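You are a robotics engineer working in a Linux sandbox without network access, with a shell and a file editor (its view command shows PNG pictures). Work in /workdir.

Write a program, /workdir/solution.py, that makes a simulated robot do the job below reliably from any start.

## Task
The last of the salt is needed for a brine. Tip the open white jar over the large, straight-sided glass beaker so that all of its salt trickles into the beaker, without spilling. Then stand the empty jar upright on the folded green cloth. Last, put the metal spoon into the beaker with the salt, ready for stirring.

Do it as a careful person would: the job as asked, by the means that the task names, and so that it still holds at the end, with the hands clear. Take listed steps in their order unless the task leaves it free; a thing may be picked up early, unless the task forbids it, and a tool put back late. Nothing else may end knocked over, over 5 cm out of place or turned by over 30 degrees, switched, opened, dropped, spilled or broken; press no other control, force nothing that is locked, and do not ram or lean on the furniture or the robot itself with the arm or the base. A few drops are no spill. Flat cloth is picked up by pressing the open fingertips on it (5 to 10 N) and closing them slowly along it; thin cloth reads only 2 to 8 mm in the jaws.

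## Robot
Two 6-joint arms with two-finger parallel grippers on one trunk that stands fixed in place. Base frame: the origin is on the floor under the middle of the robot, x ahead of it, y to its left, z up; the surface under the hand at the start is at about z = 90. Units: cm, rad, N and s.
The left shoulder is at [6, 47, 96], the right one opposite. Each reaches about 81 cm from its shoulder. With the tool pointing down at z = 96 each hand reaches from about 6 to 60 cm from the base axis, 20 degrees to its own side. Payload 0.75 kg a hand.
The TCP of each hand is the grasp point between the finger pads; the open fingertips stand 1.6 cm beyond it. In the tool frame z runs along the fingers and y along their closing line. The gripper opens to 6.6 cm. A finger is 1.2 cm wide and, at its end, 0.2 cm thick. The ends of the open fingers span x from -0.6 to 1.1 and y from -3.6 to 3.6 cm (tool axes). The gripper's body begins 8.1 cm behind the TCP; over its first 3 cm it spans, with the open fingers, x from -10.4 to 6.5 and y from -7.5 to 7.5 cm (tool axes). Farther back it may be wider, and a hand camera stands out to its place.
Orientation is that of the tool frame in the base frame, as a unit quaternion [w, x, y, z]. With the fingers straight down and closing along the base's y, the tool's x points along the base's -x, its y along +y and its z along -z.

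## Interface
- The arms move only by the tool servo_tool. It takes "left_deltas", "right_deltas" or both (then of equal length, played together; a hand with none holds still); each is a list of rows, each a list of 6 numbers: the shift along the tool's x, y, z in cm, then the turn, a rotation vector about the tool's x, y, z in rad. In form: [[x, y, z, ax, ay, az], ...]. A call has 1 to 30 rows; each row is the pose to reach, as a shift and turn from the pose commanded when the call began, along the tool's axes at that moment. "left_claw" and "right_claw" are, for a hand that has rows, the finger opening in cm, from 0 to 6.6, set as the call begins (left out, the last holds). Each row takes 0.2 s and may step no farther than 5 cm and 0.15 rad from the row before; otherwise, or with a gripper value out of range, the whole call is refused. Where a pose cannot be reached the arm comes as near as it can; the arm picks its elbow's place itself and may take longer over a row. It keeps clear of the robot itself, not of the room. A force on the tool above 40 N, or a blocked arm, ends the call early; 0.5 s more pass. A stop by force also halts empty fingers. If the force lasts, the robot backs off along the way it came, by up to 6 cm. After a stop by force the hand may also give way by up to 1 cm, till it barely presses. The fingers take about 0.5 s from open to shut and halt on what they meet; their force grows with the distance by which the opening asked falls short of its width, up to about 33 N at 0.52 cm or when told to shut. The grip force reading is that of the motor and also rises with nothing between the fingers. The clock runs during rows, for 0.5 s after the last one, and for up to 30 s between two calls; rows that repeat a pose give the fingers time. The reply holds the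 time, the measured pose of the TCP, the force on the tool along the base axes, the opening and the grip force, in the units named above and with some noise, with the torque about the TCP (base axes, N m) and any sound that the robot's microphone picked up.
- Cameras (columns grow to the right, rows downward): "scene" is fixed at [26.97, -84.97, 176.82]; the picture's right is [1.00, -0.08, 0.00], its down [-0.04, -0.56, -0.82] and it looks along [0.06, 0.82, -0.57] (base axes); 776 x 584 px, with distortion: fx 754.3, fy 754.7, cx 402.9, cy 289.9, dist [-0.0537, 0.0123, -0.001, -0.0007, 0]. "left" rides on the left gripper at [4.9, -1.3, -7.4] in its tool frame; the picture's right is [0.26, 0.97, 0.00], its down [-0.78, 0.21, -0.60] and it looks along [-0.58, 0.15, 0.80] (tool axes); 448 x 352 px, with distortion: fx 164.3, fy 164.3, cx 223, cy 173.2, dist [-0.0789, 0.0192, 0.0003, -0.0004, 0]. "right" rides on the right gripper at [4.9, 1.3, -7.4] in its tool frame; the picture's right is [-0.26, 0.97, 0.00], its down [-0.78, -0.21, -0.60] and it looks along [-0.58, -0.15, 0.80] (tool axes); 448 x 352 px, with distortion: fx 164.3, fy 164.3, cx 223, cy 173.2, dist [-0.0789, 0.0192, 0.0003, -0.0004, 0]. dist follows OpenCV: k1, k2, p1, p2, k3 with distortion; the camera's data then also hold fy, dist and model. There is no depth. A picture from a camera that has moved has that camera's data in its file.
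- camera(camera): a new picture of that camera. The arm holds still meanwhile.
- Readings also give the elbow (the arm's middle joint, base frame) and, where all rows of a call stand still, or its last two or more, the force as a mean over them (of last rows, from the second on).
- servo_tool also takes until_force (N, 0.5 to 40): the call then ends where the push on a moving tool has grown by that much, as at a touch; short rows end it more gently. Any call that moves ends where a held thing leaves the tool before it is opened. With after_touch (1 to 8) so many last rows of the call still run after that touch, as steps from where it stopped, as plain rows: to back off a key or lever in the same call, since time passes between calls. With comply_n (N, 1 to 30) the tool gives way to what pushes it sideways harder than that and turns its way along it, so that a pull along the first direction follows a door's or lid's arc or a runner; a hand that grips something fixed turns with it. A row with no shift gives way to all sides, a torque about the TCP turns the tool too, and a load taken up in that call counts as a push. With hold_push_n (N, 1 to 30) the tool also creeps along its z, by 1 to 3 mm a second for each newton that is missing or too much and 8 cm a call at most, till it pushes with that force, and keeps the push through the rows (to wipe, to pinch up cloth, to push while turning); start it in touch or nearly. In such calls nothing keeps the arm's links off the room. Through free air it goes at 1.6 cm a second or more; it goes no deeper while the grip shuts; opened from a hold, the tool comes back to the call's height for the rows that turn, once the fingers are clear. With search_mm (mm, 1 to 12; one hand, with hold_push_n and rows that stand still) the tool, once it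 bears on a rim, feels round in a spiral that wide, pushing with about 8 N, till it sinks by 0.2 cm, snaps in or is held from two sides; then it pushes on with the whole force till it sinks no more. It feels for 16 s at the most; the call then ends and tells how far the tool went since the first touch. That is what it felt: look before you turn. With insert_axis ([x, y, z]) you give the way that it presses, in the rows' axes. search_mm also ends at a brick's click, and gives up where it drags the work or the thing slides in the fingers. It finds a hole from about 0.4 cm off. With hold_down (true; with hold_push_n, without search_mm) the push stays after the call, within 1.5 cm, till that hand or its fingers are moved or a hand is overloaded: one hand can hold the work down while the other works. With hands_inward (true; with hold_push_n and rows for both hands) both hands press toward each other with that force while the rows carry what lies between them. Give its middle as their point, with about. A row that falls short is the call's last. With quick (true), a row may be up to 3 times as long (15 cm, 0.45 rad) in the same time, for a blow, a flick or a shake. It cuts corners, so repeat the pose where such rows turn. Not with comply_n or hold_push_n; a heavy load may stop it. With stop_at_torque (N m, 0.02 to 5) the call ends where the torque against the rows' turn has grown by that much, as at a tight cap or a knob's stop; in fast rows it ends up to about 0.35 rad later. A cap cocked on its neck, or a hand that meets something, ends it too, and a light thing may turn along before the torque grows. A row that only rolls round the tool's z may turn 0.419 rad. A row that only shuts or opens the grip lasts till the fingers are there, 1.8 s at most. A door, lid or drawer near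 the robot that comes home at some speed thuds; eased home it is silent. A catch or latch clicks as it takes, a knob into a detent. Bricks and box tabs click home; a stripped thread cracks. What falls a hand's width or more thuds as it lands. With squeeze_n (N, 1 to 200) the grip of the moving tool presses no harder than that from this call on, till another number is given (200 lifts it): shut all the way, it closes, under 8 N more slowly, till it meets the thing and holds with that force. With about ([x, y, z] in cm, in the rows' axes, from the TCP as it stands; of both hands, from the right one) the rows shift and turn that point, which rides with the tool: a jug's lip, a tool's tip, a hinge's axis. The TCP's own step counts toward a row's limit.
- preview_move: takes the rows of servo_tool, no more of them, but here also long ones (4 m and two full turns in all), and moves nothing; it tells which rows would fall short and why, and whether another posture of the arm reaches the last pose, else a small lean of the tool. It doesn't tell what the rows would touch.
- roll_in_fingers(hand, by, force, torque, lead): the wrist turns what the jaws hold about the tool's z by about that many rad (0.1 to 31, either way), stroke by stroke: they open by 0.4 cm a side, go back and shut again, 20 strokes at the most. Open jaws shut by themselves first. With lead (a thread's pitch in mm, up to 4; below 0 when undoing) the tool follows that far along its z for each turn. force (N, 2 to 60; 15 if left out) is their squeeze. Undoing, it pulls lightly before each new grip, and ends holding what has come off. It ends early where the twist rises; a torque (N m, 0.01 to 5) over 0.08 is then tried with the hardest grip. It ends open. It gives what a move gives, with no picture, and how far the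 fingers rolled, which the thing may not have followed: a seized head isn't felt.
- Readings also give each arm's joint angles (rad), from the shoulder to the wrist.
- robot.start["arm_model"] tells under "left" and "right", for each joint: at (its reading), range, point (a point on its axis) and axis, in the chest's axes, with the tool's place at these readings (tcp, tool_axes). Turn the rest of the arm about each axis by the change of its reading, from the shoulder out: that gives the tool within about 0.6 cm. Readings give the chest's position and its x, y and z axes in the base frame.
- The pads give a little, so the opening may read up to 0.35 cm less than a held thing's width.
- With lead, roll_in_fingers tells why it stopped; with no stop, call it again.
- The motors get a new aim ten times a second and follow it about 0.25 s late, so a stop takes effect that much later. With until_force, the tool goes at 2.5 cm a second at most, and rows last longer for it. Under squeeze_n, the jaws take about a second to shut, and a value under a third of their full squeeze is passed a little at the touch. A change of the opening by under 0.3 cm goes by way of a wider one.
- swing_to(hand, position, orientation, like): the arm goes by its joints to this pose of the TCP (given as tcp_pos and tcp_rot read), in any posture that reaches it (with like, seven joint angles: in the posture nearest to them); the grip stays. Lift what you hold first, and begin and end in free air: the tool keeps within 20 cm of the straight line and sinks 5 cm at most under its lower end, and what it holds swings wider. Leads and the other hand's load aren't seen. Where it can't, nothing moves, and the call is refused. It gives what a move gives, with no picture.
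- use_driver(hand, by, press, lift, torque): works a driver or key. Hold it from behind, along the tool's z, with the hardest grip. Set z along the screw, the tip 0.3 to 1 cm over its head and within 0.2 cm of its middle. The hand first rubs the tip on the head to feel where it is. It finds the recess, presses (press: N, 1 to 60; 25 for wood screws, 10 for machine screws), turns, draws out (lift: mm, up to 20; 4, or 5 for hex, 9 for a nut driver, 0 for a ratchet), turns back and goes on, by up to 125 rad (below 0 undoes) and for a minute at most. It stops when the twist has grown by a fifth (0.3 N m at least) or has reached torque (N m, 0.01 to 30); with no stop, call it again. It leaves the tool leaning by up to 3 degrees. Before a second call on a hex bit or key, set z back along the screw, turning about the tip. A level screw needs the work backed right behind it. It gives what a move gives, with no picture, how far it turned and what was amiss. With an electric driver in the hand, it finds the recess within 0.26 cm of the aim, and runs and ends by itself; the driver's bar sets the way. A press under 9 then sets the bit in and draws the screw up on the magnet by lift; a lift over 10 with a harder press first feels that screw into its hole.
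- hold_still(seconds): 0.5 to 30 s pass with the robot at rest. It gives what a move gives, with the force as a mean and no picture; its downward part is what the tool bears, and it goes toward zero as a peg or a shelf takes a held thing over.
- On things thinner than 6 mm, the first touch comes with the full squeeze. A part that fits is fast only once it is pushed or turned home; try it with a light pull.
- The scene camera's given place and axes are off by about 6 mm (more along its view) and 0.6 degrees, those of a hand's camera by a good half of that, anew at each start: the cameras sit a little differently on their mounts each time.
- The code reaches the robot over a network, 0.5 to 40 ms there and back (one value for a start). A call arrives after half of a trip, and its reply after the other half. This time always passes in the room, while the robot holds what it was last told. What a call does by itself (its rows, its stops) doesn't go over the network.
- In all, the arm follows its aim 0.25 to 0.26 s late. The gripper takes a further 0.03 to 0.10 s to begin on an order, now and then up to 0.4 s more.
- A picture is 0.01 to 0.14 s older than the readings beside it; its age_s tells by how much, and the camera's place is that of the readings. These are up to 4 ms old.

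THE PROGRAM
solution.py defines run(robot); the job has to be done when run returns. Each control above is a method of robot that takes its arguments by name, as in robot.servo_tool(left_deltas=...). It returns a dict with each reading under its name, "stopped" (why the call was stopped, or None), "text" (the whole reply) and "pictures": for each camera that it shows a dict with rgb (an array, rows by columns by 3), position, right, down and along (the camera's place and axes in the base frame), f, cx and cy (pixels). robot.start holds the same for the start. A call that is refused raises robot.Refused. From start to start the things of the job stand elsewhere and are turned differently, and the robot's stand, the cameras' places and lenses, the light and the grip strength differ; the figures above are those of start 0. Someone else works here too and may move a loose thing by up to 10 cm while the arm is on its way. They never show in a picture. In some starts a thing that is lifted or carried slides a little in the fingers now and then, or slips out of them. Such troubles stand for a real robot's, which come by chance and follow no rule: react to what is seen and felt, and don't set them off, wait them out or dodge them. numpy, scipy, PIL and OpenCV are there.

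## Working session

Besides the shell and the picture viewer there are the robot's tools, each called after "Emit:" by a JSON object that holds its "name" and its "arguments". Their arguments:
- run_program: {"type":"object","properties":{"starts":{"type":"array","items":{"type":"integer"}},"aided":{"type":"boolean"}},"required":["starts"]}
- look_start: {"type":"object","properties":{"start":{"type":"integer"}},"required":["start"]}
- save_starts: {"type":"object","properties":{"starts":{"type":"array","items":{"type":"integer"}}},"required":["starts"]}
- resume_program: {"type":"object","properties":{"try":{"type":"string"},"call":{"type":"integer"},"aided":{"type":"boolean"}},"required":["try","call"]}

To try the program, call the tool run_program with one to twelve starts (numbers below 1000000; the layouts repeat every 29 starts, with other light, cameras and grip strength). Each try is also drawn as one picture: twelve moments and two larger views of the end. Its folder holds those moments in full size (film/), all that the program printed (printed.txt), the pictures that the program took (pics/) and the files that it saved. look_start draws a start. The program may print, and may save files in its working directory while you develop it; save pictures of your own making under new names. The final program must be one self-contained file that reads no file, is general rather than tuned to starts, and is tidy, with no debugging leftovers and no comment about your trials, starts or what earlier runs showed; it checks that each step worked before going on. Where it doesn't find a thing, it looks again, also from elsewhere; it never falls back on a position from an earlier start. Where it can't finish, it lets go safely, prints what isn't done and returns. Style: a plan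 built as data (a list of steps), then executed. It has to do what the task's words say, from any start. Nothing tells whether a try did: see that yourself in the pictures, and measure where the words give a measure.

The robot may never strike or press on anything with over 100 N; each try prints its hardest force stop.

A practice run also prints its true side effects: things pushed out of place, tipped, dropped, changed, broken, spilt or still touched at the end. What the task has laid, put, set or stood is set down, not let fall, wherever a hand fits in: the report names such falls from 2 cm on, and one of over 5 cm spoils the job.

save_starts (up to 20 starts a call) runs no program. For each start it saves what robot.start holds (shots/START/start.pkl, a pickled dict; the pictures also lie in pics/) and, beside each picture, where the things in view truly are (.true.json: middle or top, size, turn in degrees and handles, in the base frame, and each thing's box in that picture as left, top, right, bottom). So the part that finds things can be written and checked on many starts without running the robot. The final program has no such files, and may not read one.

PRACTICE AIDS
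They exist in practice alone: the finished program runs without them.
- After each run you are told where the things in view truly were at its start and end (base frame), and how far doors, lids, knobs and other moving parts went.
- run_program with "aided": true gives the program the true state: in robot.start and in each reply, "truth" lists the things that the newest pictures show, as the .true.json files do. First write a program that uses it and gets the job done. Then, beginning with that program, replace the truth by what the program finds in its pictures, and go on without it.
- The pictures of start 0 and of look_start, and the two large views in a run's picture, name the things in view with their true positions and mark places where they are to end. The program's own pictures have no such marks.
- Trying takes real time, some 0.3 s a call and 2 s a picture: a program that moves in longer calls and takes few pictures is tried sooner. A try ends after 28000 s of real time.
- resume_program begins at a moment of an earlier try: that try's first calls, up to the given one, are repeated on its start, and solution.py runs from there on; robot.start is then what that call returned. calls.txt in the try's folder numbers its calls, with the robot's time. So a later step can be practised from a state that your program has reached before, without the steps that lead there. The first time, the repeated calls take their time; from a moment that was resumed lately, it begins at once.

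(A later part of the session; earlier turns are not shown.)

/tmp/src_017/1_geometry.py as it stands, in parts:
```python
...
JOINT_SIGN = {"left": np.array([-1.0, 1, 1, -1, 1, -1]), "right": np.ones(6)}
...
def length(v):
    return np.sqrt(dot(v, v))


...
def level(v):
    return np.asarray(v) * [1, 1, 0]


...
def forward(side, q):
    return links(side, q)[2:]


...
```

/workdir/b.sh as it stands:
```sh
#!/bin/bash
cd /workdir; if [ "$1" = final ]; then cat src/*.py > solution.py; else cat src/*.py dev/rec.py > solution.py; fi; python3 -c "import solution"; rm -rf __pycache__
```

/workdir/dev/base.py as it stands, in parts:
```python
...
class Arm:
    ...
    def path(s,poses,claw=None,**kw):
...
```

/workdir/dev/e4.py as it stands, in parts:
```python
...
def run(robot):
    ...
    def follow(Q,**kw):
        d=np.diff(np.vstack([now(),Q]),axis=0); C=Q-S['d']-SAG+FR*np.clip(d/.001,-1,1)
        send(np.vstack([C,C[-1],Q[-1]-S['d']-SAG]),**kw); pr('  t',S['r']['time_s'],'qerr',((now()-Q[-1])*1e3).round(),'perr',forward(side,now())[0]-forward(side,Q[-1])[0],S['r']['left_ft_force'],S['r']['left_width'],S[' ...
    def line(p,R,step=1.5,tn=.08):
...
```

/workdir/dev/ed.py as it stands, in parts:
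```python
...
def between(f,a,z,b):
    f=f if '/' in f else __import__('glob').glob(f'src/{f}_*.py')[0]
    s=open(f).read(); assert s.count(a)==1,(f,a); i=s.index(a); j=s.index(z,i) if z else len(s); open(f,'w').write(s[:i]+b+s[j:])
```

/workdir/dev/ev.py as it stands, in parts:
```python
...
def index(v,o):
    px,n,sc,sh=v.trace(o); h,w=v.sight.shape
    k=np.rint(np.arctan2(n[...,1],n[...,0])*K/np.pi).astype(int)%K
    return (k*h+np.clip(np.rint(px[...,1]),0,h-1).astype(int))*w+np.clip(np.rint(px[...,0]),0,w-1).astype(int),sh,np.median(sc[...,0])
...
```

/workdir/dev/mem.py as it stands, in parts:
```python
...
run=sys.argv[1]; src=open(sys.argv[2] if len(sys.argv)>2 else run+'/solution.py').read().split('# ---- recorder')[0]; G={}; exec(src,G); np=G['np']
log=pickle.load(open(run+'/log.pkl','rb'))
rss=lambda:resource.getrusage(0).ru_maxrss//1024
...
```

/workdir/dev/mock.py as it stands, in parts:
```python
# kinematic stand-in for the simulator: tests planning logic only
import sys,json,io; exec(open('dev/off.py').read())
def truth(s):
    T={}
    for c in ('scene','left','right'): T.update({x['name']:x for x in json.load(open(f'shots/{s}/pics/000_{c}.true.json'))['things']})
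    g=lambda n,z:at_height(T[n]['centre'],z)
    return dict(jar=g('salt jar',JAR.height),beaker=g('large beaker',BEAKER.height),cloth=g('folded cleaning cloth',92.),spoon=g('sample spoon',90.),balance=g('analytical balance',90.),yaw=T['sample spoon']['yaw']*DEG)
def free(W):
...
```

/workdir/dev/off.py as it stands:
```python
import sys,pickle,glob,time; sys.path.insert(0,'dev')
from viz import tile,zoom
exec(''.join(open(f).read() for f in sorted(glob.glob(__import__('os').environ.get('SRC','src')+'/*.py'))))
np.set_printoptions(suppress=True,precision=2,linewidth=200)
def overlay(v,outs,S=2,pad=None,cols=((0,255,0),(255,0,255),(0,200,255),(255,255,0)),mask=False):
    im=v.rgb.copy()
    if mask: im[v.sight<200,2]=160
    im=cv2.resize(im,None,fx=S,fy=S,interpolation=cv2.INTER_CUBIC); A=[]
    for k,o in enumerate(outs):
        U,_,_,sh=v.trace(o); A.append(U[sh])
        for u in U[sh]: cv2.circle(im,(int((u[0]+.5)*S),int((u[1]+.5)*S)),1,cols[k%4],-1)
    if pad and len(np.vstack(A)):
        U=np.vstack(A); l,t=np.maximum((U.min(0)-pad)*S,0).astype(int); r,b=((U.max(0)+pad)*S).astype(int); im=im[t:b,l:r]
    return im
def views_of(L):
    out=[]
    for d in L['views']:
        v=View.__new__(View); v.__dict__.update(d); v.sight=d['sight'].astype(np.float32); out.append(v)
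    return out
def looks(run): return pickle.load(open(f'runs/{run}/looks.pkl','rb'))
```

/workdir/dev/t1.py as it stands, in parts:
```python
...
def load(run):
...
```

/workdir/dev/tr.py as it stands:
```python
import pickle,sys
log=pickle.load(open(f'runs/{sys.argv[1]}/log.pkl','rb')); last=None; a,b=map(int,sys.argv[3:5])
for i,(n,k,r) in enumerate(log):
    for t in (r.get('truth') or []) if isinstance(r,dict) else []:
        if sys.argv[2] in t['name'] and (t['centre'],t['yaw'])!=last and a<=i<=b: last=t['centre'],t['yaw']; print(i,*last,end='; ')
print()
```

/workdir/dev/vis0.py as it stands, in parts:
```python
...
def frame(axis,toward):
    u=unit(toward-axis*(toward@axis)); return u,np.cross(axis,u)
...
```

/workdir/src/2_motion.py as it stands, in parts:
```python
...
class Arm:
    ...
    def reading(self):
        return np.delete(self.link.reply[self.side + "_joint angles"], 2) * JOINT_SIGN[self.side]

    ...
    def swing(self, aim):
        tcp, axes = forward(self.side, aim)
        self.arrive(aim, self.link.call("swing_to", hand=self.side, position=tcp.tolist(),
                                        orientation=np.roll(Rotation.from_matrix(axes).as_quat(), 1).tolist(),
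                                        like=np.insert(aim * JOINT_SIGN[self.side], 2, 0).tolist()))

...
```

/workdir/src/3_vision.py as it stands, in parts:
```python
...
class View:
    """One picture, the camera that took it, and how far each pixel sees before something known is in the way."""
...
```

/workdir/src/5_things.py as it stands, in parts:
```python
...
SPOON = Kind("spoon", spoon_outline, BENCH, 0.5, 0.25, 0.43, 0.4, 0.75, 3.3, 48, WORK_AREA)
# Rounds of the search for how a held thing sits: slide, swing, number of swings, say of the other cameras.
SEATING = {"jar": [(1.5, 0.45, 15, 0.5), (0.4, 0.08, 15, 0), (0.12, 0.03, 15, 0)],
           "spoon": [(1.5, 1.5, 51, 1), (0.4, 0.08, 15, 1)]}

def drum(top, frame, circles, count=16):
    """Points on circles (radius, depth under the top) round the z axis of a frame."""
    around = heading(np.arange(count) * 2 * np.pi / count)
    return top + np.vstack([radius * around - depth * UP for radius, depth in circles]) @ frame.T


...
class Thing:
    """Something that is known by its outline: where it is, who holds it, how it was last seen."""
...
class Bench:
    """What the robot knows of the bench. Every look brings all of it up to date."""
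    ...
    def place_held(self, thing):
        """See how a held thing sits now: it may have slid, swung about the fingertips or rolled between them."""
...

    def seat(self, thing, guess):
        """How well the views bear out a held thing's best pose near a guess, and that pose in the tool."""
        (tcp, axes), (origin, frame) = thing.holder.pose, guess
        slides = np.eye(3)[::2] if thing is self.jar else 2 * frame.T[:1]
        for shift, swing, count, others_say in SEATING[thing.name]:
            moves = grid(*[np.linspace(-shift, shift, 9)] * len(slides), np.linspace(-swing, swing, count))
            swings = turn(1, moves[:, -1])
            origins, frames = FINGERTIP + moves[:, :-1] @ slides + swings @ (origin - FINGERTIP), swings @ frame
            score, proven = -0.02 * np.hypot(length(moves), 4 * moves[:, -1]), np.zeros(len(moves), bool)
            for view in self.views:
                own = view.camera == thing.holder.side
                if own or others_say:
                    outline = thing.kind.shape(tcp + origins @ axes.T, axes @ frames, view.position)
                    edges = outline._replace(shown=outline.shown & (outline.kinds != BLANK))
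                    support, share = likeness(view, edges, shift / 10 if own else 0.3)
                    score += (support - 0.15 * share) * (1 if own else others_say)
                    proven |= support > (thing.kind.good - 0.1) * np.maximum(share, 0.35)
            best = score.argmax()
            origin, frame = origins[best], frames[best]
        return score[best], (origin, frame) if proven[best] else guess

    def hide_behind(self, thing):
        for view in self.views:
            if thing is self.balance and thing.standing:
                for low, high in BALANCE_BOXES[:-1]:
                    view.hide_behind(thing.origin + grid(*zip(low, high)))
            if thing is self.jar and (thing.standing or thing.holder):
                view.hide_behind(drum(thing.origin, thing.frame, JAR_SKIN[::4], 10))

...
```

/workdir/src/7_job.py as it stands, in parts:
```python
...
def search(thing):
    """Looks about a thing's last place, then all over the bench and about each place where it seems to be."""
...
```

View /workdir/pics/v.png

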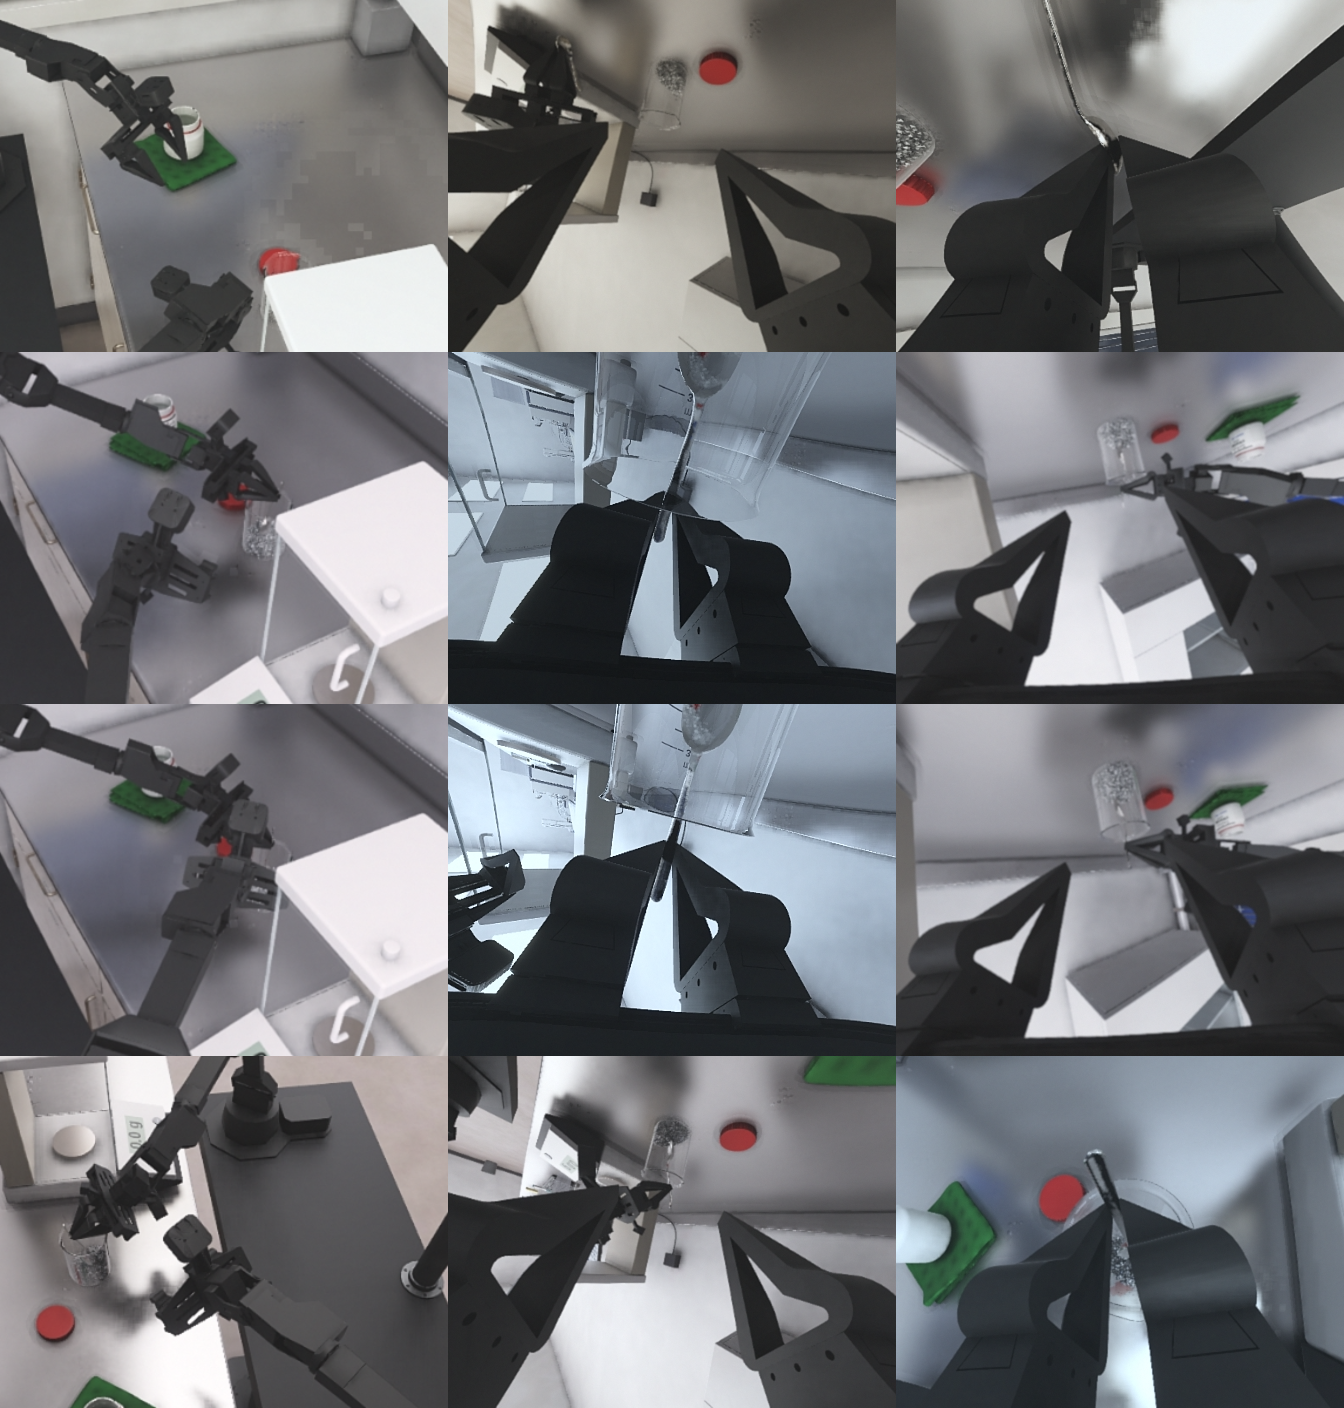

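```bash
cd /workdir && cat > dev/ev5.py <<'E'
# held spoon: errors of the seating search over whole holds
import sys,glob; exec(open('dev/off.py').read())
from types import SimpleNamespace as NS
def mk(d):
    v=View.__new__(View); v.__dict__.update(d); v.sight=d['sight'].astype(np.float32); v.sight[v.sight==255]=300; v.softened={}; return v
src=__import__('inspect'); code=open('src/5_things.py').read(); i=code.index('    def seat('); code=__import__('textwrap').dedent(code[i:code.index('    def hide_behind(self, thing)')])
code=__import__('re').sub(r'-0.0\d \* np.hypot','-PRI[0] * np.hypot',code).replace('    return score[best]','    PV[0]=proven[best]; return score[best]'); exec(code); Bench.seat=seat; PRI=[0]; PV=[0]
CF=[(.02,1.5,51),(.02,.48,17),(.04,.48,17),(.07,.48,17),(9,.48,17)]
res=[]
for f in sorted(glob.glob('runs/0[12]*/looks.pkl'))[int(sys.argv[1])::2]:
    cur=None
    for L in pickle.load(open(f,'rb')):
        o,fr,side,it=L['things']['spoon']
        if not side or 'before' not in L: cur=None; continue
        cur=cur or [L['before']['spoon']]*len(CF); b=Bench.__new__(Bench); b.views=[mk(d) for d in L['views']]; e=[]; pv=[]
        for n,(p,sw,c) in enumerate(CF):
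            b.jar=None; th=Thing(SPOON); th.in_tool=cur[n]; th.holder=NS(side=side,width=L['widths'][side],pose=L['poses'][side]); PRI[0]=p; SEATING['spoon'][0]=(1.5,sw,c,1)
            b.place_held(th); cur[n]=th.in_tool; T=L['truth']
            bias=level(L['things']['beaker'][0]-T['large beaker']['centre']); bias*=length(bias)<1.6
            e.append(length(th.origin+.7*th.frame[:,2]-T['sample spoon']['centre']-bias)); pv.append(PV[0])
        res.append((f[5:-10],L['k'],L['widths'][side],e,pv))
pickle.dump(res,open(f'/tmp/ev5_{sys.argv[1]}.pkl','wb'))
E
export OMP_NUM_THREADS=1; timeout 560 python3 dev/ev5.py 0 & timeout 560 python3 dev/ev5.py 1; wait; python3 - <<'E'
import pickle,numpy as np
np.set_printoptions(suppress=True,precision=2)
R=sum((pickle.load(open(f'/tmp/ev5_{k}.pkl','rb')) for k in(0,1)),[]); e=np.array([r[3] for r in R]); pv=np.array([r[4] for r in R])
print(len(e)); print(np.percentile(e,[50,80,90,97],axis=0)); print((e>1.8).sum(0),pv.mean(0))
for r in R:
    if r[3][2]>1.5: print(r[:3],np.array(r[3]),int(r[4][2]))
E
```

```text
217
[[0.29 0.29 0.28 0.27 0.24]
 [0.55 0.48 0.51 0.46 0.44]
 [1.   0.7  0.65 0.61 0.65]
 [4.69 2.01 1.98 1.64 2.63]]
[17 10  8  5  7] [0.92 0.91 0.9  0.89 0.83]
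('017_start31', 131, 0.49) [7.26 7.26 7.26 7.26 7.26] 0
('017_start31', 135, 0.49) [9.13 7.15 7.15 7.15 7.15] 0
('017_start31', 138, 0.49) [8.69 7.16 7.16 7.16 7.16] 0
('017_start31', 144, 0.49) [6.02 7.   7.   7.   7.  ] 0
('017_start43', 136, 0.65) [2.15 2.15 2.17 0.18 0.17] 1
('014_start43', 203, 0.13) [3.58 3.58 3.58 1.8  3.45] 0
('014_start43', 206, 0.13) [1.86 1.86 1.86 1.69 3.42] 1
('017_start41', 226, 0.46) [1.84 1.84 2.09 0.21 0.36] 1
```

```bash
cd /workdir && python3 - <<'E'
import sys; sys.path.insert(0,'dev'); from ed import *
between('5','# Rounds of the search for how a held','\n\ndef drum','''# Rounds of the search for how a held thing sits: slide, swing, price of a change, say of the other cameras.
SEATING = {"jar": [(1.5, 0.45, 0.02, 0.5), (0.4, 0.08, 0.02, 0), (0.12, 0.03, 0.02, 0)],
           "spoon": [(1.5, 0.45, 0.07, 1), (0.4, 0.08, 0.07, 1)]}
''')
sub('5','for shift, swing, count, others_say in','for shift, swing, price, others_say in')
sub('5','np.linspace(-swing, swing, count))','np.linspace(-swing, swing, 15))')
sub('5','-0.02 * np.hypot(length(moves)','-price * np.hypot(length(moves)')
E
cat > /tmp/jg.py <<'E'
import re,glob,numpy as np,sys
for f in sorted(sum((glob.glob(f'runs/{r}*/out.txt') for r in sys.argv[1:]),[])):
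    o=''; jar=False; last=None
    for l in open(f):
        if l.startswith('> grip'): jar='jar' in l; last=None
        if jar and 'jaws 0 ' in l: o+=' | w%s F%.0f'%(l.split()[2],float(l.split()[3]))
        if jar and l.startswith('> pour'): o+=' P'
        if jar and l.startswith('> set_jar'): o+=' S'
        if jar and ('left the tool' in l or 'slipped' in l): o+=' LOST'
        m=re.search(r'\| J \[[^]]*\] +held \[([^]]*)\] \[([^]]*)\] w([\d.]+)',l)
        if m:
            g=np.array(m[1].split(),float)[::2]
            if last is None or np.abs(g-last).max()>.3: o+=f' ({g[0]:.1f},{g[1]:.1f})'
            last=g
    print(f[5:-8].replace('start',''),o[2:])
E
python3 /tmp/jg.py 017 019 020; python3 dev/tr.py 020_start14 jar 20 45;  python3 dev/tr.py 020_start15 jar 20 45;  python3 dev/tr.py 020_start28 jar 20 45
```

```text
017_31  w6.09 F21 (-0.4,0.9) P LOST | w6.13 F21 (-0.3,1.0) P (-0.2,0.7) S
017_34  w5.98 F30 (-0.1,0.8) P S | w6.07 F30 (-0.2,0.8) S | w6.06 F30 (-0.4,0.8) S | w5.91 F30 (-0.2,0.8) P S | w6.05 F30 (-0.2,0.8) S
017_40  w6.14 F23 (-0.4,1.0) P S | w6.07 F23 (-0.3,1.1) S
017_41  w5.94 F27 (-0.2,1.1) P S | w6.09 F26 (-0.2,1.1) S
017_43  w5.96 F29 (-0.2,1.1) P (0.2,1.0) S (0.5,1.1)
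017_47  w5.93 F20 (-0.4,0.9) P S (0.2,1.0)
017_50  w5.96 F33 (-0.5,1.1) P S
017_51  w6.05 F31 (-0.3,0.8) P S
017_52  w6.07 F27 (-0.4,1.1) P (-0.3,0.7) S
017_53  w5.96 F33 (-0.5,1.1) P S
017_54  w6.11 F33 (-0.2,0.9) P S
017_55  w6.04 F33 (-0.4,1.2) P S
019_1 
019_12  w6.04 F22 (-0.2,1.0) P (-0.0,1.5) S | w6.11 F22 (-0.3,1.2) S
019_13  w5.92 F22 (-0.3,1.0) P S (0.7,1.3)
019_17  w6.14 F27 (-0.3,1.0) P S
019_18  w6.15 F33 (-0.2,0.9) P S
019_22  w6.06 F33 (-0.3,1.0) P
019_28 
019_39 
019_43  w6.03 F29 (-0.4,1.0) P S (0.6,0.8)
019_48  w6.02 F33 (-0.4,1.2) P S
019_56  w6.13 F27 (-0.2,1.1) P S
019_57  w6.04 F26 (-0.3,0.9) P S
020_1  w6.07 F32 (-0.4,0.8) P S
020_13  w5.98 F23 (-0.1,0.9) P (-0.1,1.2) (-0.0,1.0) S (0.8,1.1)
020_14  w6.03 F31 (-0.2,0.8) P LOST | w5.99 F31 (-0.0,1.1) P S
020_15  w6.12 F31 LOST | w6.13 F31 (-0.2,0.9) P (-0.0,1.6) S | w5.9 F31 (-0.2,1.0) S
020_22  w6.03 F33 (-0.2,0.9) P S
020_23  w6.05 F33 (-0.2,1.0) P S
020_24  w5.97 F27 (-0.4,1.0) P S
020_25  w6.1 F20 (-0.3,1.1) P S
020_26  w6.02 F33 (-0.2,1.0) P S (0.4,0.9)
020_28  w5.93 F32 LOST | w5.94 F33 (-0.4,0.9) P S (0.2,1.3)
020_39  w5.99 F21 (-0.3,1.0) P S
020_57  w6.02 F26 (-0.3,1.2) P S
20 [32.7, 17.7, 94.1] -146.0; 28 [32.6, 17.7, 94.2] -146.0; 29 [32.5, 17.7, 97.4] -146.0; 33 [39.2, 10.4, 94.1] -147.0; 
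20 [31.5, 9.9, 94.1] 44.0; 28 [31.5, 9.9, 94.2] 43.0; 29 [32.0, 10.1, 94.1] 44.0; 
20 [35.9, 5.1, 94.1] 105.0; 26 [35.9, 4.8, 94.2] 110.0; 27 [35.9, 5.0, 94.1] 110.0; 
```

```bash
cd /workdir && cat > /tmp/js.py <<'E'
import sys,glob; exec(open('dev/off.py').read())
for d in sorted(sum((glob.glob(f'runs/{r}*') for r in sys.argv[1:]),[])):
    try: L=pickle.load(open(d+'/log.pkl','rb'))
    except Exception: continue
    held=None; o=''; last=None
    for i,(n,k,r) in enumerate(L):
        if not isinstance(r,dict) or 'left_width' not in r: continue
        for s in('left','right'):
            if s+'_claw' in k:
                if k[s+'_claw']==0 and r[s+'_width']>5: held=s; last=None; o+=' |'
                elif held==s: held=None
        T={t['name']:t for t in r.get('truth') or []}
        if held and n=='swing_to' and k['hand']==held: o+=f' sw{i}'
        if held and 'salt jar' in T:
            p,f=forward(held,np.delete(r[held+'_joint angles'],2)*JOINT_SIGN[held]); g=(T['salt jar']['centre']-p)@f
            if last is not None and length(g-last)>.25: o+=f' #{i}{(g-last).round(1)}w{r[held+"_width"]}n{len(k.get(held+"_deltas",[]))}'
            last=g
    print(d[5:].replace('start',''),__import__('re').sub(r'\[ ','[',__import__('re').sub(' +',' ',o[2:])))
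E
python3 /tmp/js.py 014 017 019 020
```

```text
014_30  #28[-1.6 -0.3 0.5]w6.07n20 #32[-0.4 1.1 0. ]w6.07n14 #36[0.2 0.7 -0. ]w6.06n29 #41[0.2 -0.1 0.1]w6.01n17 #43[-0.4 -0.4 -0.1]w6.02n16 #44[0.2 -1.3 -0. ]w5.96n15 #51[-0.1 0.3 0.1]w5.94n11 sw52 #53[-0.1 1. 0. ]w5.94n8
014_31  #32[0.2 -0.3 0.1]w6.12n8 #36[-0.9 -0.7 -0.2]w6.11n7 sw37 #37[-0.1 -0.2 -0.3]w6.05n0 #38[-0.5 -0.4 -0.3]w6.05n10 #42[-0.5 -1.4 -0.5]w6.05n14 #46[0.4 -1.7 -0. ]w6.01n28 #51[0.9 -0.9 -0. ]w5.97n17 #52[0.9 -0.4 0.1]w5.99n17 #54[-1.7 4.3 0.3]w5.99n30 #61[0.1 0.2 0.4]w5.99n8 sw62 #62[0.6 0.6 0.3]w5.94n0 #63[1.1 0.2 0.6]w5.93n15
014_33  #35[-0.5 0.4 0.1]w6.11n16 #39[-0.2 0.7 -0.1]w6.1n15 #43[0.3 0.8 -0.1]w6.1n29 #48[0.3 0.2 0. ]w6.08n18 #49[0.4 0.1 0. ]w6.1n17 #51[-0.9 -0.7 -0.1]w6.1n16 #52[0.1 -0.9 0.1]w6.1n15 #59[0.5 -0.1 -0.1]w6.1n24
014_34  sw36 #36[-0.1 -0. -0.3]w5.95n0 #37[-0.3 -0.4 -0.2]w5.96n12 #148[0.8 0.1 -0.3]w5.95n17
014_35  #29[0.2 -0.3 -0.1]w6.03n4 sw30 #30[0.3 0.1 0.1]w6.03n0 #31[0.2 -0.2 0.3]w6.03n13 #35[0.6 -0.5 0.1]w6.03n13 #39[0. -1. 0.1]w6.02n28 #43[-0.1 -0.6 0. ]w5.98n18 #44[-0.3 -0.2 -0. ]w5.98n17 #46[-0.1 2.4 -0.3]w5.98n30 #53[0.5 0.4 0.4]w5.98n23
014_38  #26[0. 0.3 0. ]w5.93n8 #31[1.3 1.5 0.5]w5.95n23 #36[0.3 0.3 -0.3]w5.9n14 #40[0.2 0.3 -0.1]w5.9n30 #44[0.3 0.4 0. ]w5.88n18 #45[0.3 0.4 -0.1]w5.9n17 #47[-0.8 -1. 0.3]w5.89n16 #48[-0.4 -0.3 0.3]w5.89n15 #55[-0.9 -1.3 0. ]w5.89n19
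014_40  #34[15.8 -1. -5.6]w0.0n19 | #60[0.1 0.3 0. ]w6.09n8 #122[-0.2 -0.3 -0.1]w6.09n7 | #167[-0.7 -0.6 -1.2]w6.12n17 #168[0.1 -1.5 -0.2]w6.12n16 #172[1.2 -0.1 0.7]w5.98n14 #177[1.1 -0.6 -0.3]w5.94n29 #181[0.6 -0.8 -0.3]w5.92n18 #182[0.1 -0.6 -0.2]w5.9n18 #184[-1.4 1.8 0.9]w5.9n16 #185[-1.7 0.3 -0.1]w5.9n16 #192[0.6 1.6 1. ]w5.9n18 #196[0.4 0.1 0.1]w5.9n6 | #264[-0.2 0.3 -0.5]w5.93n16 sw265 #265[-0.3 -0.5 -0.2]w5.93n0 #266[0.3 -0.3 -0. ]w5.93n9
014_41  sw36 #36[-0.2 -0.5 -0.1]w5.96n0 #37[-0.2 -0. -0.2]w6.0n15 #41[-0.2 -0.8 -0.1]w6.0n14 #45[0.2 -0.8 -0. ]w5.95n30 #49[0.2 -0.5 0. ]w5.97n18 #50[0.2 -0.3 0.1]w5.92n18 #52[-0.6 1.2 -0.1]w5.92n16 #53[0.1 1.2 0.7]w5.91n16 #63[0.2 0.1 0.2]w5.91n9 sw64 #64[0.2 0.2 0.1]w5.91n0 #65[-0.1 0.2 -0. ]w5.91n7 | #102[3.7 -0.3 0.8]w0.0n8 | #135[-0.3 -0.2 -0.1]w5.86n16
014_42  #33[-0.2 -0.6 0.1]w6.01n4 sw34 #34[-0.3 -0.3 -0.1]w6.01n0 #35[-0.3 -0. -0.2]w6.01n12 #39[-0.2 -0.6 -0.2]w6.01n14 #43[0. -0.8 0. ]w6.01n30 #47[0.3 -0.5 -0. ]w5.97n18 #48[0.5 -0.5 -0.1]w5.99n17 #50[-0.8 1.5 0.1]w6.0n16 #51[0.2 0.7 0.1]w5.99n16 sw73 #73[0.3 0.2 0.2]w5.99n0 #74[0.5 0.1 0.3]w5.99n14
014_43  #101[-0.1 0.1 0.3]w5.92n28 #106[-0.4 0.1 0.2]w5.88n18 #108[0.3 -0.3 0. ]w5.88n16 sw117 #118[0. 0.3 0. ]w5.88n21
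014_44  #32[0.7 -0.6 0. ]w6.15n18 #40[0. -0.7 -0. ]w6.14n29 #44[0.4 -0.5 0. ]w6.14n18 #45[0.6 -0.2 0. ]w6.08n17 #47[-1.1 1.2 -0.1]w6.08n16 #48[0. 0.1 0.3]w6.08n15 #55[0.3 -0. 0.3]w6.08n9 sw56 #56[0.5 0. 0.2]w6.08n0 #57[0.5 0.1 0.2]w6.08n12
014_46  #39[-0.1 -0.9 0.1]w6.13n5 sw40 #40[-0.5 -0.4 -0.4]w6.15n0 #41[-1. -0.6 -0.1]w6.15n11 #45[-0.1 -0.3 -0.5]w6.15n15 #49[0.1 -1.5 -0.1]w6.14n30 #53[0.8 -0.8 0.1]w6.07n18 #54[0.9 -0.4 0. ]w6.1n17 #56[-1.9 2.4 -0.2]w6.1n16 #57[0.3 0.7 0.6]w6.1n15 #64[0.9 -0.1 0.5]w6.1n22 #65[-0.6 1.2 1. ]w6.1n21
017_31  #36[0. -0.2 0. ]w6.09n8 #40[7.8 5.5 -3.1]w0.0n7 | #64[-0.1 -0.6 0.2]w6.07n4 sw65 #65[-0.4 -0.4 -0.3]w6.07n0 #66[-0.6 -0.5 -0.3]w6.07n11 #70[-0.5 -1.6 -0.4]w6.07n14 #74[0.4 -1.5 -0.1]w6.06n28 #78[0.8 -0.8 0.1]w6.07n17 #79[1.1 -0.4 0. ]w6.05n17 #81[-1.7 4.2 0.3]w6.05n30 #88[0.2 0.2 0.4]w6.05n8 sw89 #89[0.6 0.5 0.2]w5.93n0 #90[1. 0.4 0.6]w5.93n16
017_34  sw34 #34[-0.2 -0. -0.3]w5.95n0 #35[-0.3 -0.3 -0.1]w5.96n12 #39[-0.5 -1.2 0.1]w5.94n15 #43[-0.1 -0.9 -0.2]w5.94n29 #47[0.1 -0.3 -0.1]w5.93n18 #48[0.4 -0.3 0.1]w5.91n17 #50[-0.3 1.2 0.1]w5.91n16 #51[0.7 1.3 0. ]w5.91n15 #78[0.9 0.2 -0.2]w5.91n21 | #118[0.2 0.2 0. ]w6.07n8 #122[-0.1 0.3 -0.2]w6.07n19 | #159[-0.1 -1.1 0.3]w6.06n16 | #188[-0.8 -0.4 0. ]w5.91n20 #192[-0.7 -1.1 -0. ]w5.91n14 #196[-0. -1. -0.2]w5.91n29 #200[0.2 -0.3 0.1]w5.91n18 #201[0.3 -0.3 -0.1]w5.91n17 #203[-0.4 1.3 0.2]w5.91n16 #204[0.8 1.3 0. ]w5.91n15 #208[0.8 0.4 -0.2]w5.91n19 | #247[-0. 0.2 -0.3]w6.05n19
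017_40  #29[0.1 -0.3 0. ]w6.14n8 #34[-0.2 -1.4 -0.9]w6.14n19 #38[1.4 -1. 0.5]w6.14n14 #42[0.2 -0.3 0.1]w6.14n5 #44[0.5 -0.6 -0.3]w6.13n17 #45[0.3 -0.5 -0.3]w6.13n17 #49[0.1 -0.8 -0.4]w6.12n19 #50[-0.2 -0.9 -0.3]w6.1n18 #52[-0.5 2.1 1.1]w6.1n17 #53[-1.9 1.7 -0.4]w6.1n17 #87[0.1 1.1 0.8]w6.06n16 | #123[0.1 0.2 -0. ]w6.07n8 #134[-0. -0.5 -0.3]w6.0n19
017_41  sw32 #32[-0.3 -0.4 -0. ]w5.94n0 #33[-0.1 -0.1 -0.3]w5.94n15 #37[-0.1 -0.7 0.2]w5.93n14 #41[0.2 -1. -0.2]w5.93n30 #45[-0.2 0.1 0.2]w5.92n5 #47[0.1 -0.5 0.1]w5.92n18 #48[0.4 -0.3 -0. ]w5.89n17 #50[-0.7 1.5 -0.1]w5.89n16 #51[0.1 1. 0.4]w5.89n16 #61[0.4 0.4 0.1]w5.89n18 | #90[-0.6 0.3 -0.1]w6.09n16 sw91 #91[-0.3 -0.1 -0.2]w6.09n0 #92[-0. -0.3 0.1]w6.09n8
017_43  #53[0.3 -0.1 -0.1]w5.89n16 #54[0.3 0.1 0.3]w5.89n15 #61[0.3 -0. 0. ]w5.89n9 sw62
017_47  #29[-0.4 -0. 0.1]w5.93n19 #34[-0.2 0.3 0.3]w5.92n14 #38[-0.1 0.4 -0.1]w5.92n30 #45[-0.2 -0.3 -0.1]w5.89n16 #46[0.4 -0.6 -0. ]w5.9n16 #53[-0.1 0.3 0. ]w5.9n17 #54[0.8 0.1 0.3]w5.89n17
017_50  #31[-0.9 0.4 0.1]w5.96n17 #35[-0.4 -0.8 0.2]w5.96n14 #43[-0.3 -0.1 -0.2]w5.91n18 #46[0.3 0.2 0.2]w5.9n16 #47[0.5 0.8 -0.2]w5.9n15 #54[-0.3 -0.1 -0.1]w5.89n12 sw55 #55[-0.3 0. -0.1]w5.9n0
017_51  sw44 #44[-0.1 0.2 -0. ]w6.04n0 #53[0. 0.3 -0.1]w6.05n29 #58[0.2 0.2 0.1]w6.01n20 #60[-0.3 -0.4 -0.1]w6.01n17 #61[0.1 -0.3 0.1]w6.01n16 sw69 #70[0.1 -0.3 -0. ]w6.01n12
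017_52  #35[-0.1 0.6 0.1]w6.01n5 sw36 #36[-0.4 0.5 0. ]w6.05n0 #37[0.1 -0.4 -0.1]w6.05n10 #51[0.1 0.3 -0. ]w5.97n17 #52[0.3 0.3 -0. ]w5.99n17 #54[-0.2 -0.5 0.1]w5.99n16 #62[-0.8 -0.1 0.1]w5.99n17 #63[-0.3 -0.7 -0.1]w5.99n16
017_53  #27[0.2 -0.1 -0.1]w5.96n18 #31[-0. 0.3 0. ]w5.96n15 #43[-0.2 -0.3 0.1]w5.92n15 sw51 #52[0.1 -0.2 -0.1]w5.9n16
017_54  sw38 #39[0.4 -0.2 0.1]w6.11n15 #43[0.2 -1.3 0.1]w6.08n14 #49[-0.3 -0.9 0.1]w6.09n28 #53[-0.4 -0.4 -0.1]w6.1n17 #54[-0.7 -0.2 -0.1]w6.08n17 #56[1.1 2.8 -0.1]w6.08n30 #63[-0.8 0.5 0.3]w6.0n21
017_55  #31[-0.7 -0.5 -0.1]w6.04n21 #35[0.3 -1.2 0. ]w6.03n15 #39[0.3 -0.6 -0.2]w6.03n30 #43[0.1 -0.2 0.1]w5.99n18 #44[0.3 -0.1 0.1]w6.01n17 #46[-0.6 0.7 -0. ]w6.01n16 #47[-0.3 1.5 0.2]w6.01n16 #54[1.2 -1.1 0.2]w6.01n24 #55[0.9 1.9 0.4]w6.01n23
019_12  #34[-0.1 -0.3 0.2]w5.95n3 sw35 #35[-0.2 -0.1 -0.2]w5.96n0 #36[-0.3 -0.1 -0.2]w5.96n15 #40[-0. -0.8 0. ]w5.93n14 #44[0.1 -0.8 -0. ]w5.93n30 #48[0.3 -0.5 0. ]w5.93n18 #49[0.4 -0.4 -0. ]w5.93n18 #51[-0.7 1.3 -0. ]w5.93n16 #52[0.2 1.2 0.2]w5.93n16 #78[0.4 0. 0.3]w5.93n12 sw79 #79[0.3 0.3 0.1]w5.93n0 #80[-0.1 0.5 -0.3]w5.93n10 | #112[-0.7 0.4 -0.2]w6.11n16 sw113 #113[-0.3 0. -0.1]w6.11n0 #114[-0.1 -0.5 -0. ]w6.11n9
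019_13  #33[0. -0.6 0.1]w5.95n5 sw34 #34[-0.3 -0.3 -0.1]w5.93n0 #35[-0.6 -0.1 -0.2]w5.93n12 #39[0. -0.5 -0.1]w5.93n15 #43[-0. -0.7 -0.2]w5.93n29 #47[0.3 -0.5 0.1]w5.93n18 #48[0.5 -0.2 -0.1]w5.91n17 #50[-0.9 1.5 0.1]w5.89n16 #51[0. 0.5 0.2]w5.91n15 #69[0.5 -0.1 0.5]w5.86n8 sw70 #70[0.1 0.1 0.2]w5.86n0 #71[1.5 0.2 0.5]w5.86n16
019_17  #34[-0.1 -0.9 0.1]w6.14n5 sw35 #35[-0.2 -0.4 -0.2]w6.14n0 #36[-1.3 -0.7 -0.3]w6.14n11 #40[0. -0.3 -0.4]w6.14n15 #44[0. -1.2 -0. ]w6.14n30 #48[0.8 -1. -0.1]w6.1n18 #49[0.9 -0.5 0. ]w6.09n18 #51[-2. 2.4 0.2]w6.04n16 #52[0.3 0.8 0.4]w6.0n16 #59[1. -0.2 0.4]w5.94n22 #60[-0.6 1.3 1. ]w5.94n21
019_18  #34[0.2 -0. -0.2]w6.15n8 sw35 #40[-0.4 0.4 0.1]w6.14n15 #44[-0.1 0.5 -0.1]w6.14n30 #51[-0.3 -0.3 -0. ]w6.08n16 #52[0.5 -0.5 0. ]w6.08n16 #59[-0.1 0.2 -0. ]w6.08n18 #60[0.6 0.1 -0.1]w6.08n17
019_43  #32[-0.3 0. 0. ]w6.03n22 #45[-0. -0. -0.3]w5.92n18 sw55 #56[0.6 0.3 0.3]w5.93n20
019_48  #34[-0.1 -0.8 0.1]w6.02n5 sw35 #35[-0.5 -0.3 -0.3]w6.01n0 #36[-1. -0.6 -0.4]w5.98n13 #41[-0.2 -0.3 -0.3]w5.97n14 #45[-0. -1.3 -0. ]w5.94n30 #49[0.7 -0.8 0. ]w5.93n18 #50[0.9 -0.3 -0. ]w5.9n17 #52[-1.8 2.3 -0. ]w5.9n16 #53[0.4 0.5 0.4]w5.9n15 #83[0.6 -0.2 0.7]w5.9n14 sw84 #84[0.6 0.5 0.2]w5.9n0 #85[0.3 0.6 -0. ]w5.9n8
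019_56  sw31 #31[0.1 -0.2 -0.1]w6.13n0 #32[-0.1 0.1 -0.3]w6.13n14 #36[-0.3 0.9 0. ]w6.12n15 #40[0.1 0.7 -0.1]w6.12n30 #44[0.3 0.4 0.1]w6.12n18 #45[0.3 0.1 -0. ]w6.07n17 #47[-0.7 -1. 0. ]w6.07n16 #48[0.3 -1.3 0.1]w6.07n15 #55[0.2 0.6 -0. ]w6.0n18 #56[0.3 -0.3 -0.3]w6.0n18
020_1  #29[-0.3 0.2 0. ]w6.07n8 #33[-0.9 0.1 -0. ]w6.07n19 #37[0.3 -0.8 0.2]w6.07n14 #41[0.2 0.2 -0.2]w6.06n30 #45[-0.2 0.4 0.1]w6.04n18 #48[0.4 -0.8 -0.1]w6.04n16 #49[-0.5 0.9 -0. ]w6.04n15 #56[-0. 0.3 -0.3]w6.04n13 sw57 #57[-0.2 0.1 -0. ]w6.04n0 #58[-0.2 -0.1 0.2]w6.04n9
020_13  #25[-0.1 -0.2 0. ]w5.98n8 #29[0.1 -0.5 0.1]w5.98n5 sw30 #30[-0.3 -0.3 -0.1]w5.98n0 #31[-0.6 -0.1 -0.2]w5.98n12 #35[0. -0.6 -0.2]w5.98n15 #39[0. -0.6 -0.2]w5.93n30 #43[0.4 -0.5 0. ]w5.94n18 #44[0.1 -0.4 0.2]w5.89n17 #46[-0.9 1.5 0. ]w5.89n16 #47[0.2 0.7 0.5]w5.89n16 #64[0.6 -0.1 0.3]w5.89n15 sw65 #65[0.5 0.1 0.1]w5.89n0 #66[0.9 0.1 0.2]w5.89n18
020_14  #33[11.8 -0.2 -1. ]w0.0n22 | sw64 #69[-0.1 0.3 0. ]w6.02n15 #80[0.2 -0.6 0. ]w5.98n30 #87[0.3 0.3 -0.1]w5.98n27
020_15  #29[3.5 0.5 0.6]w0.0n8 | #52[0.3 -0.1 -0. ]w6.13n8 #56[0.6 -0.7 0.1]w6.13n18 #64[-0. -0.6 0.5]w5.94n30 #70[0.5 -0.4 0.1]w5.92n18 #71[0.5 -0.4 0. ]w5.92n17 #73[-1.2 1.2 -0.2]w5.92n16 #74[0.1 0.2 0.4]w5.92n16 #88[0.4 0.2 -0. ]w5.92n11 sw89 #89[0.7 0.8 0.1]w5.92n0 #90[-0.1 0.4 -0.1]w5.92n7 | #133[0.3 -1.5 0.6]w5.9n22
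020_22  #29[-0.1 0.2 0. ]w6.02n4 sw30 #30[-0.2 0.1 -0.1]w6.03n0 #46[-0.3 -0.4 -0. ]w5.99n16 #47[-0. -0.3 0.1]w5.99n16 sw66
020_23  sw35 #40[-0.2 1. 0. ]w5.97n15 #44[-0.4 0.2 0.1]w5.95n28 #48[0.1 0.2 0.2]w5.94n17 #51[0.8 -1.2 -0.1]w5.93n30 #58[-0.6 0.8 0.1]w5.93n22 #59[-1.2 -1.3 -0. ]w5.9n21
020_24  #28[0.2 -0.1 -0. ]w5.97n20 #44[-0. -0.3 0. ]w5.89n15 sw52
020_25  #48[-0. -0.4 0.2]w6.1n5 sw49 #49[-0.5 -0.3 -0.1]w6.11n0 #54[-0.5 -0.3 -0.2]w6.11n14 #58[-0.1 -0.7 -0. ]w6.09n28 #62[0.3 -0.6 -0. ]w6.11n17 #63[0.5 -0.3 0.1]w6.03n17 #65[-0.2 2. 0.2]w6.03n30 sw73 #73[0.2 0.2 0.2]w6.06n0 #74[0.5 0.2 0.2]w6.06n14
020_26  #30[-0.6 -0.5 0.1]w5.96n21 #34[0.1 -1.3 -0. ]w5.97n15 #38[0.4 -0.4 -0.3]w5.97n30 #43[0.2 -0.2 0. ]w5.92n17 #45[-0.6 0.8 0.3]w5.88n16 #46[-0.3 1.2 0.1]w5.88n15 #53[1.1 -1.1 0.1]w5.88n24 #54[1.6 2. 0.7]w5.88n24
020_28  #27[3.6 -0. 0.4]w0.0n8 | sw58 #63[0.3 -0.3 -0.1]w5.94n14 #82[0.1 -0.1 0.3]w5.86n20
020_39  #33[0.2 0.7 0.1]w6.0n5 sw34 #35[0.5 0.3 0.2]w6.01n10 #39[0.1 0.9 0.2]w6.01n14 #43[-0.3 0.9 -0. ]w5.95n29 #47[-0.4 0.7 0. ]w5.94n18 #48[-0.6 0.4 -0.1]w5.96n18 #50[1.3 -1.6 0.2]w5.96n16 #51[0.1 -1.2 -0. ]w5.89n16 #58[-0.5 -0.2 -0.5]w5.89n13 sw59 #59[-0.4 -0.7 -0.1]w5.89n0
020_57  sw35 #40[0.1 -0.3 -0.1]w5.98n15 #53[-0.2 0.2 0.1]w5.93n15 #60[-0.3 -0.2 0.1]w5.9n20
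```

```bash
cd /workdir && ./b.sh
```

```text
(no output)
```

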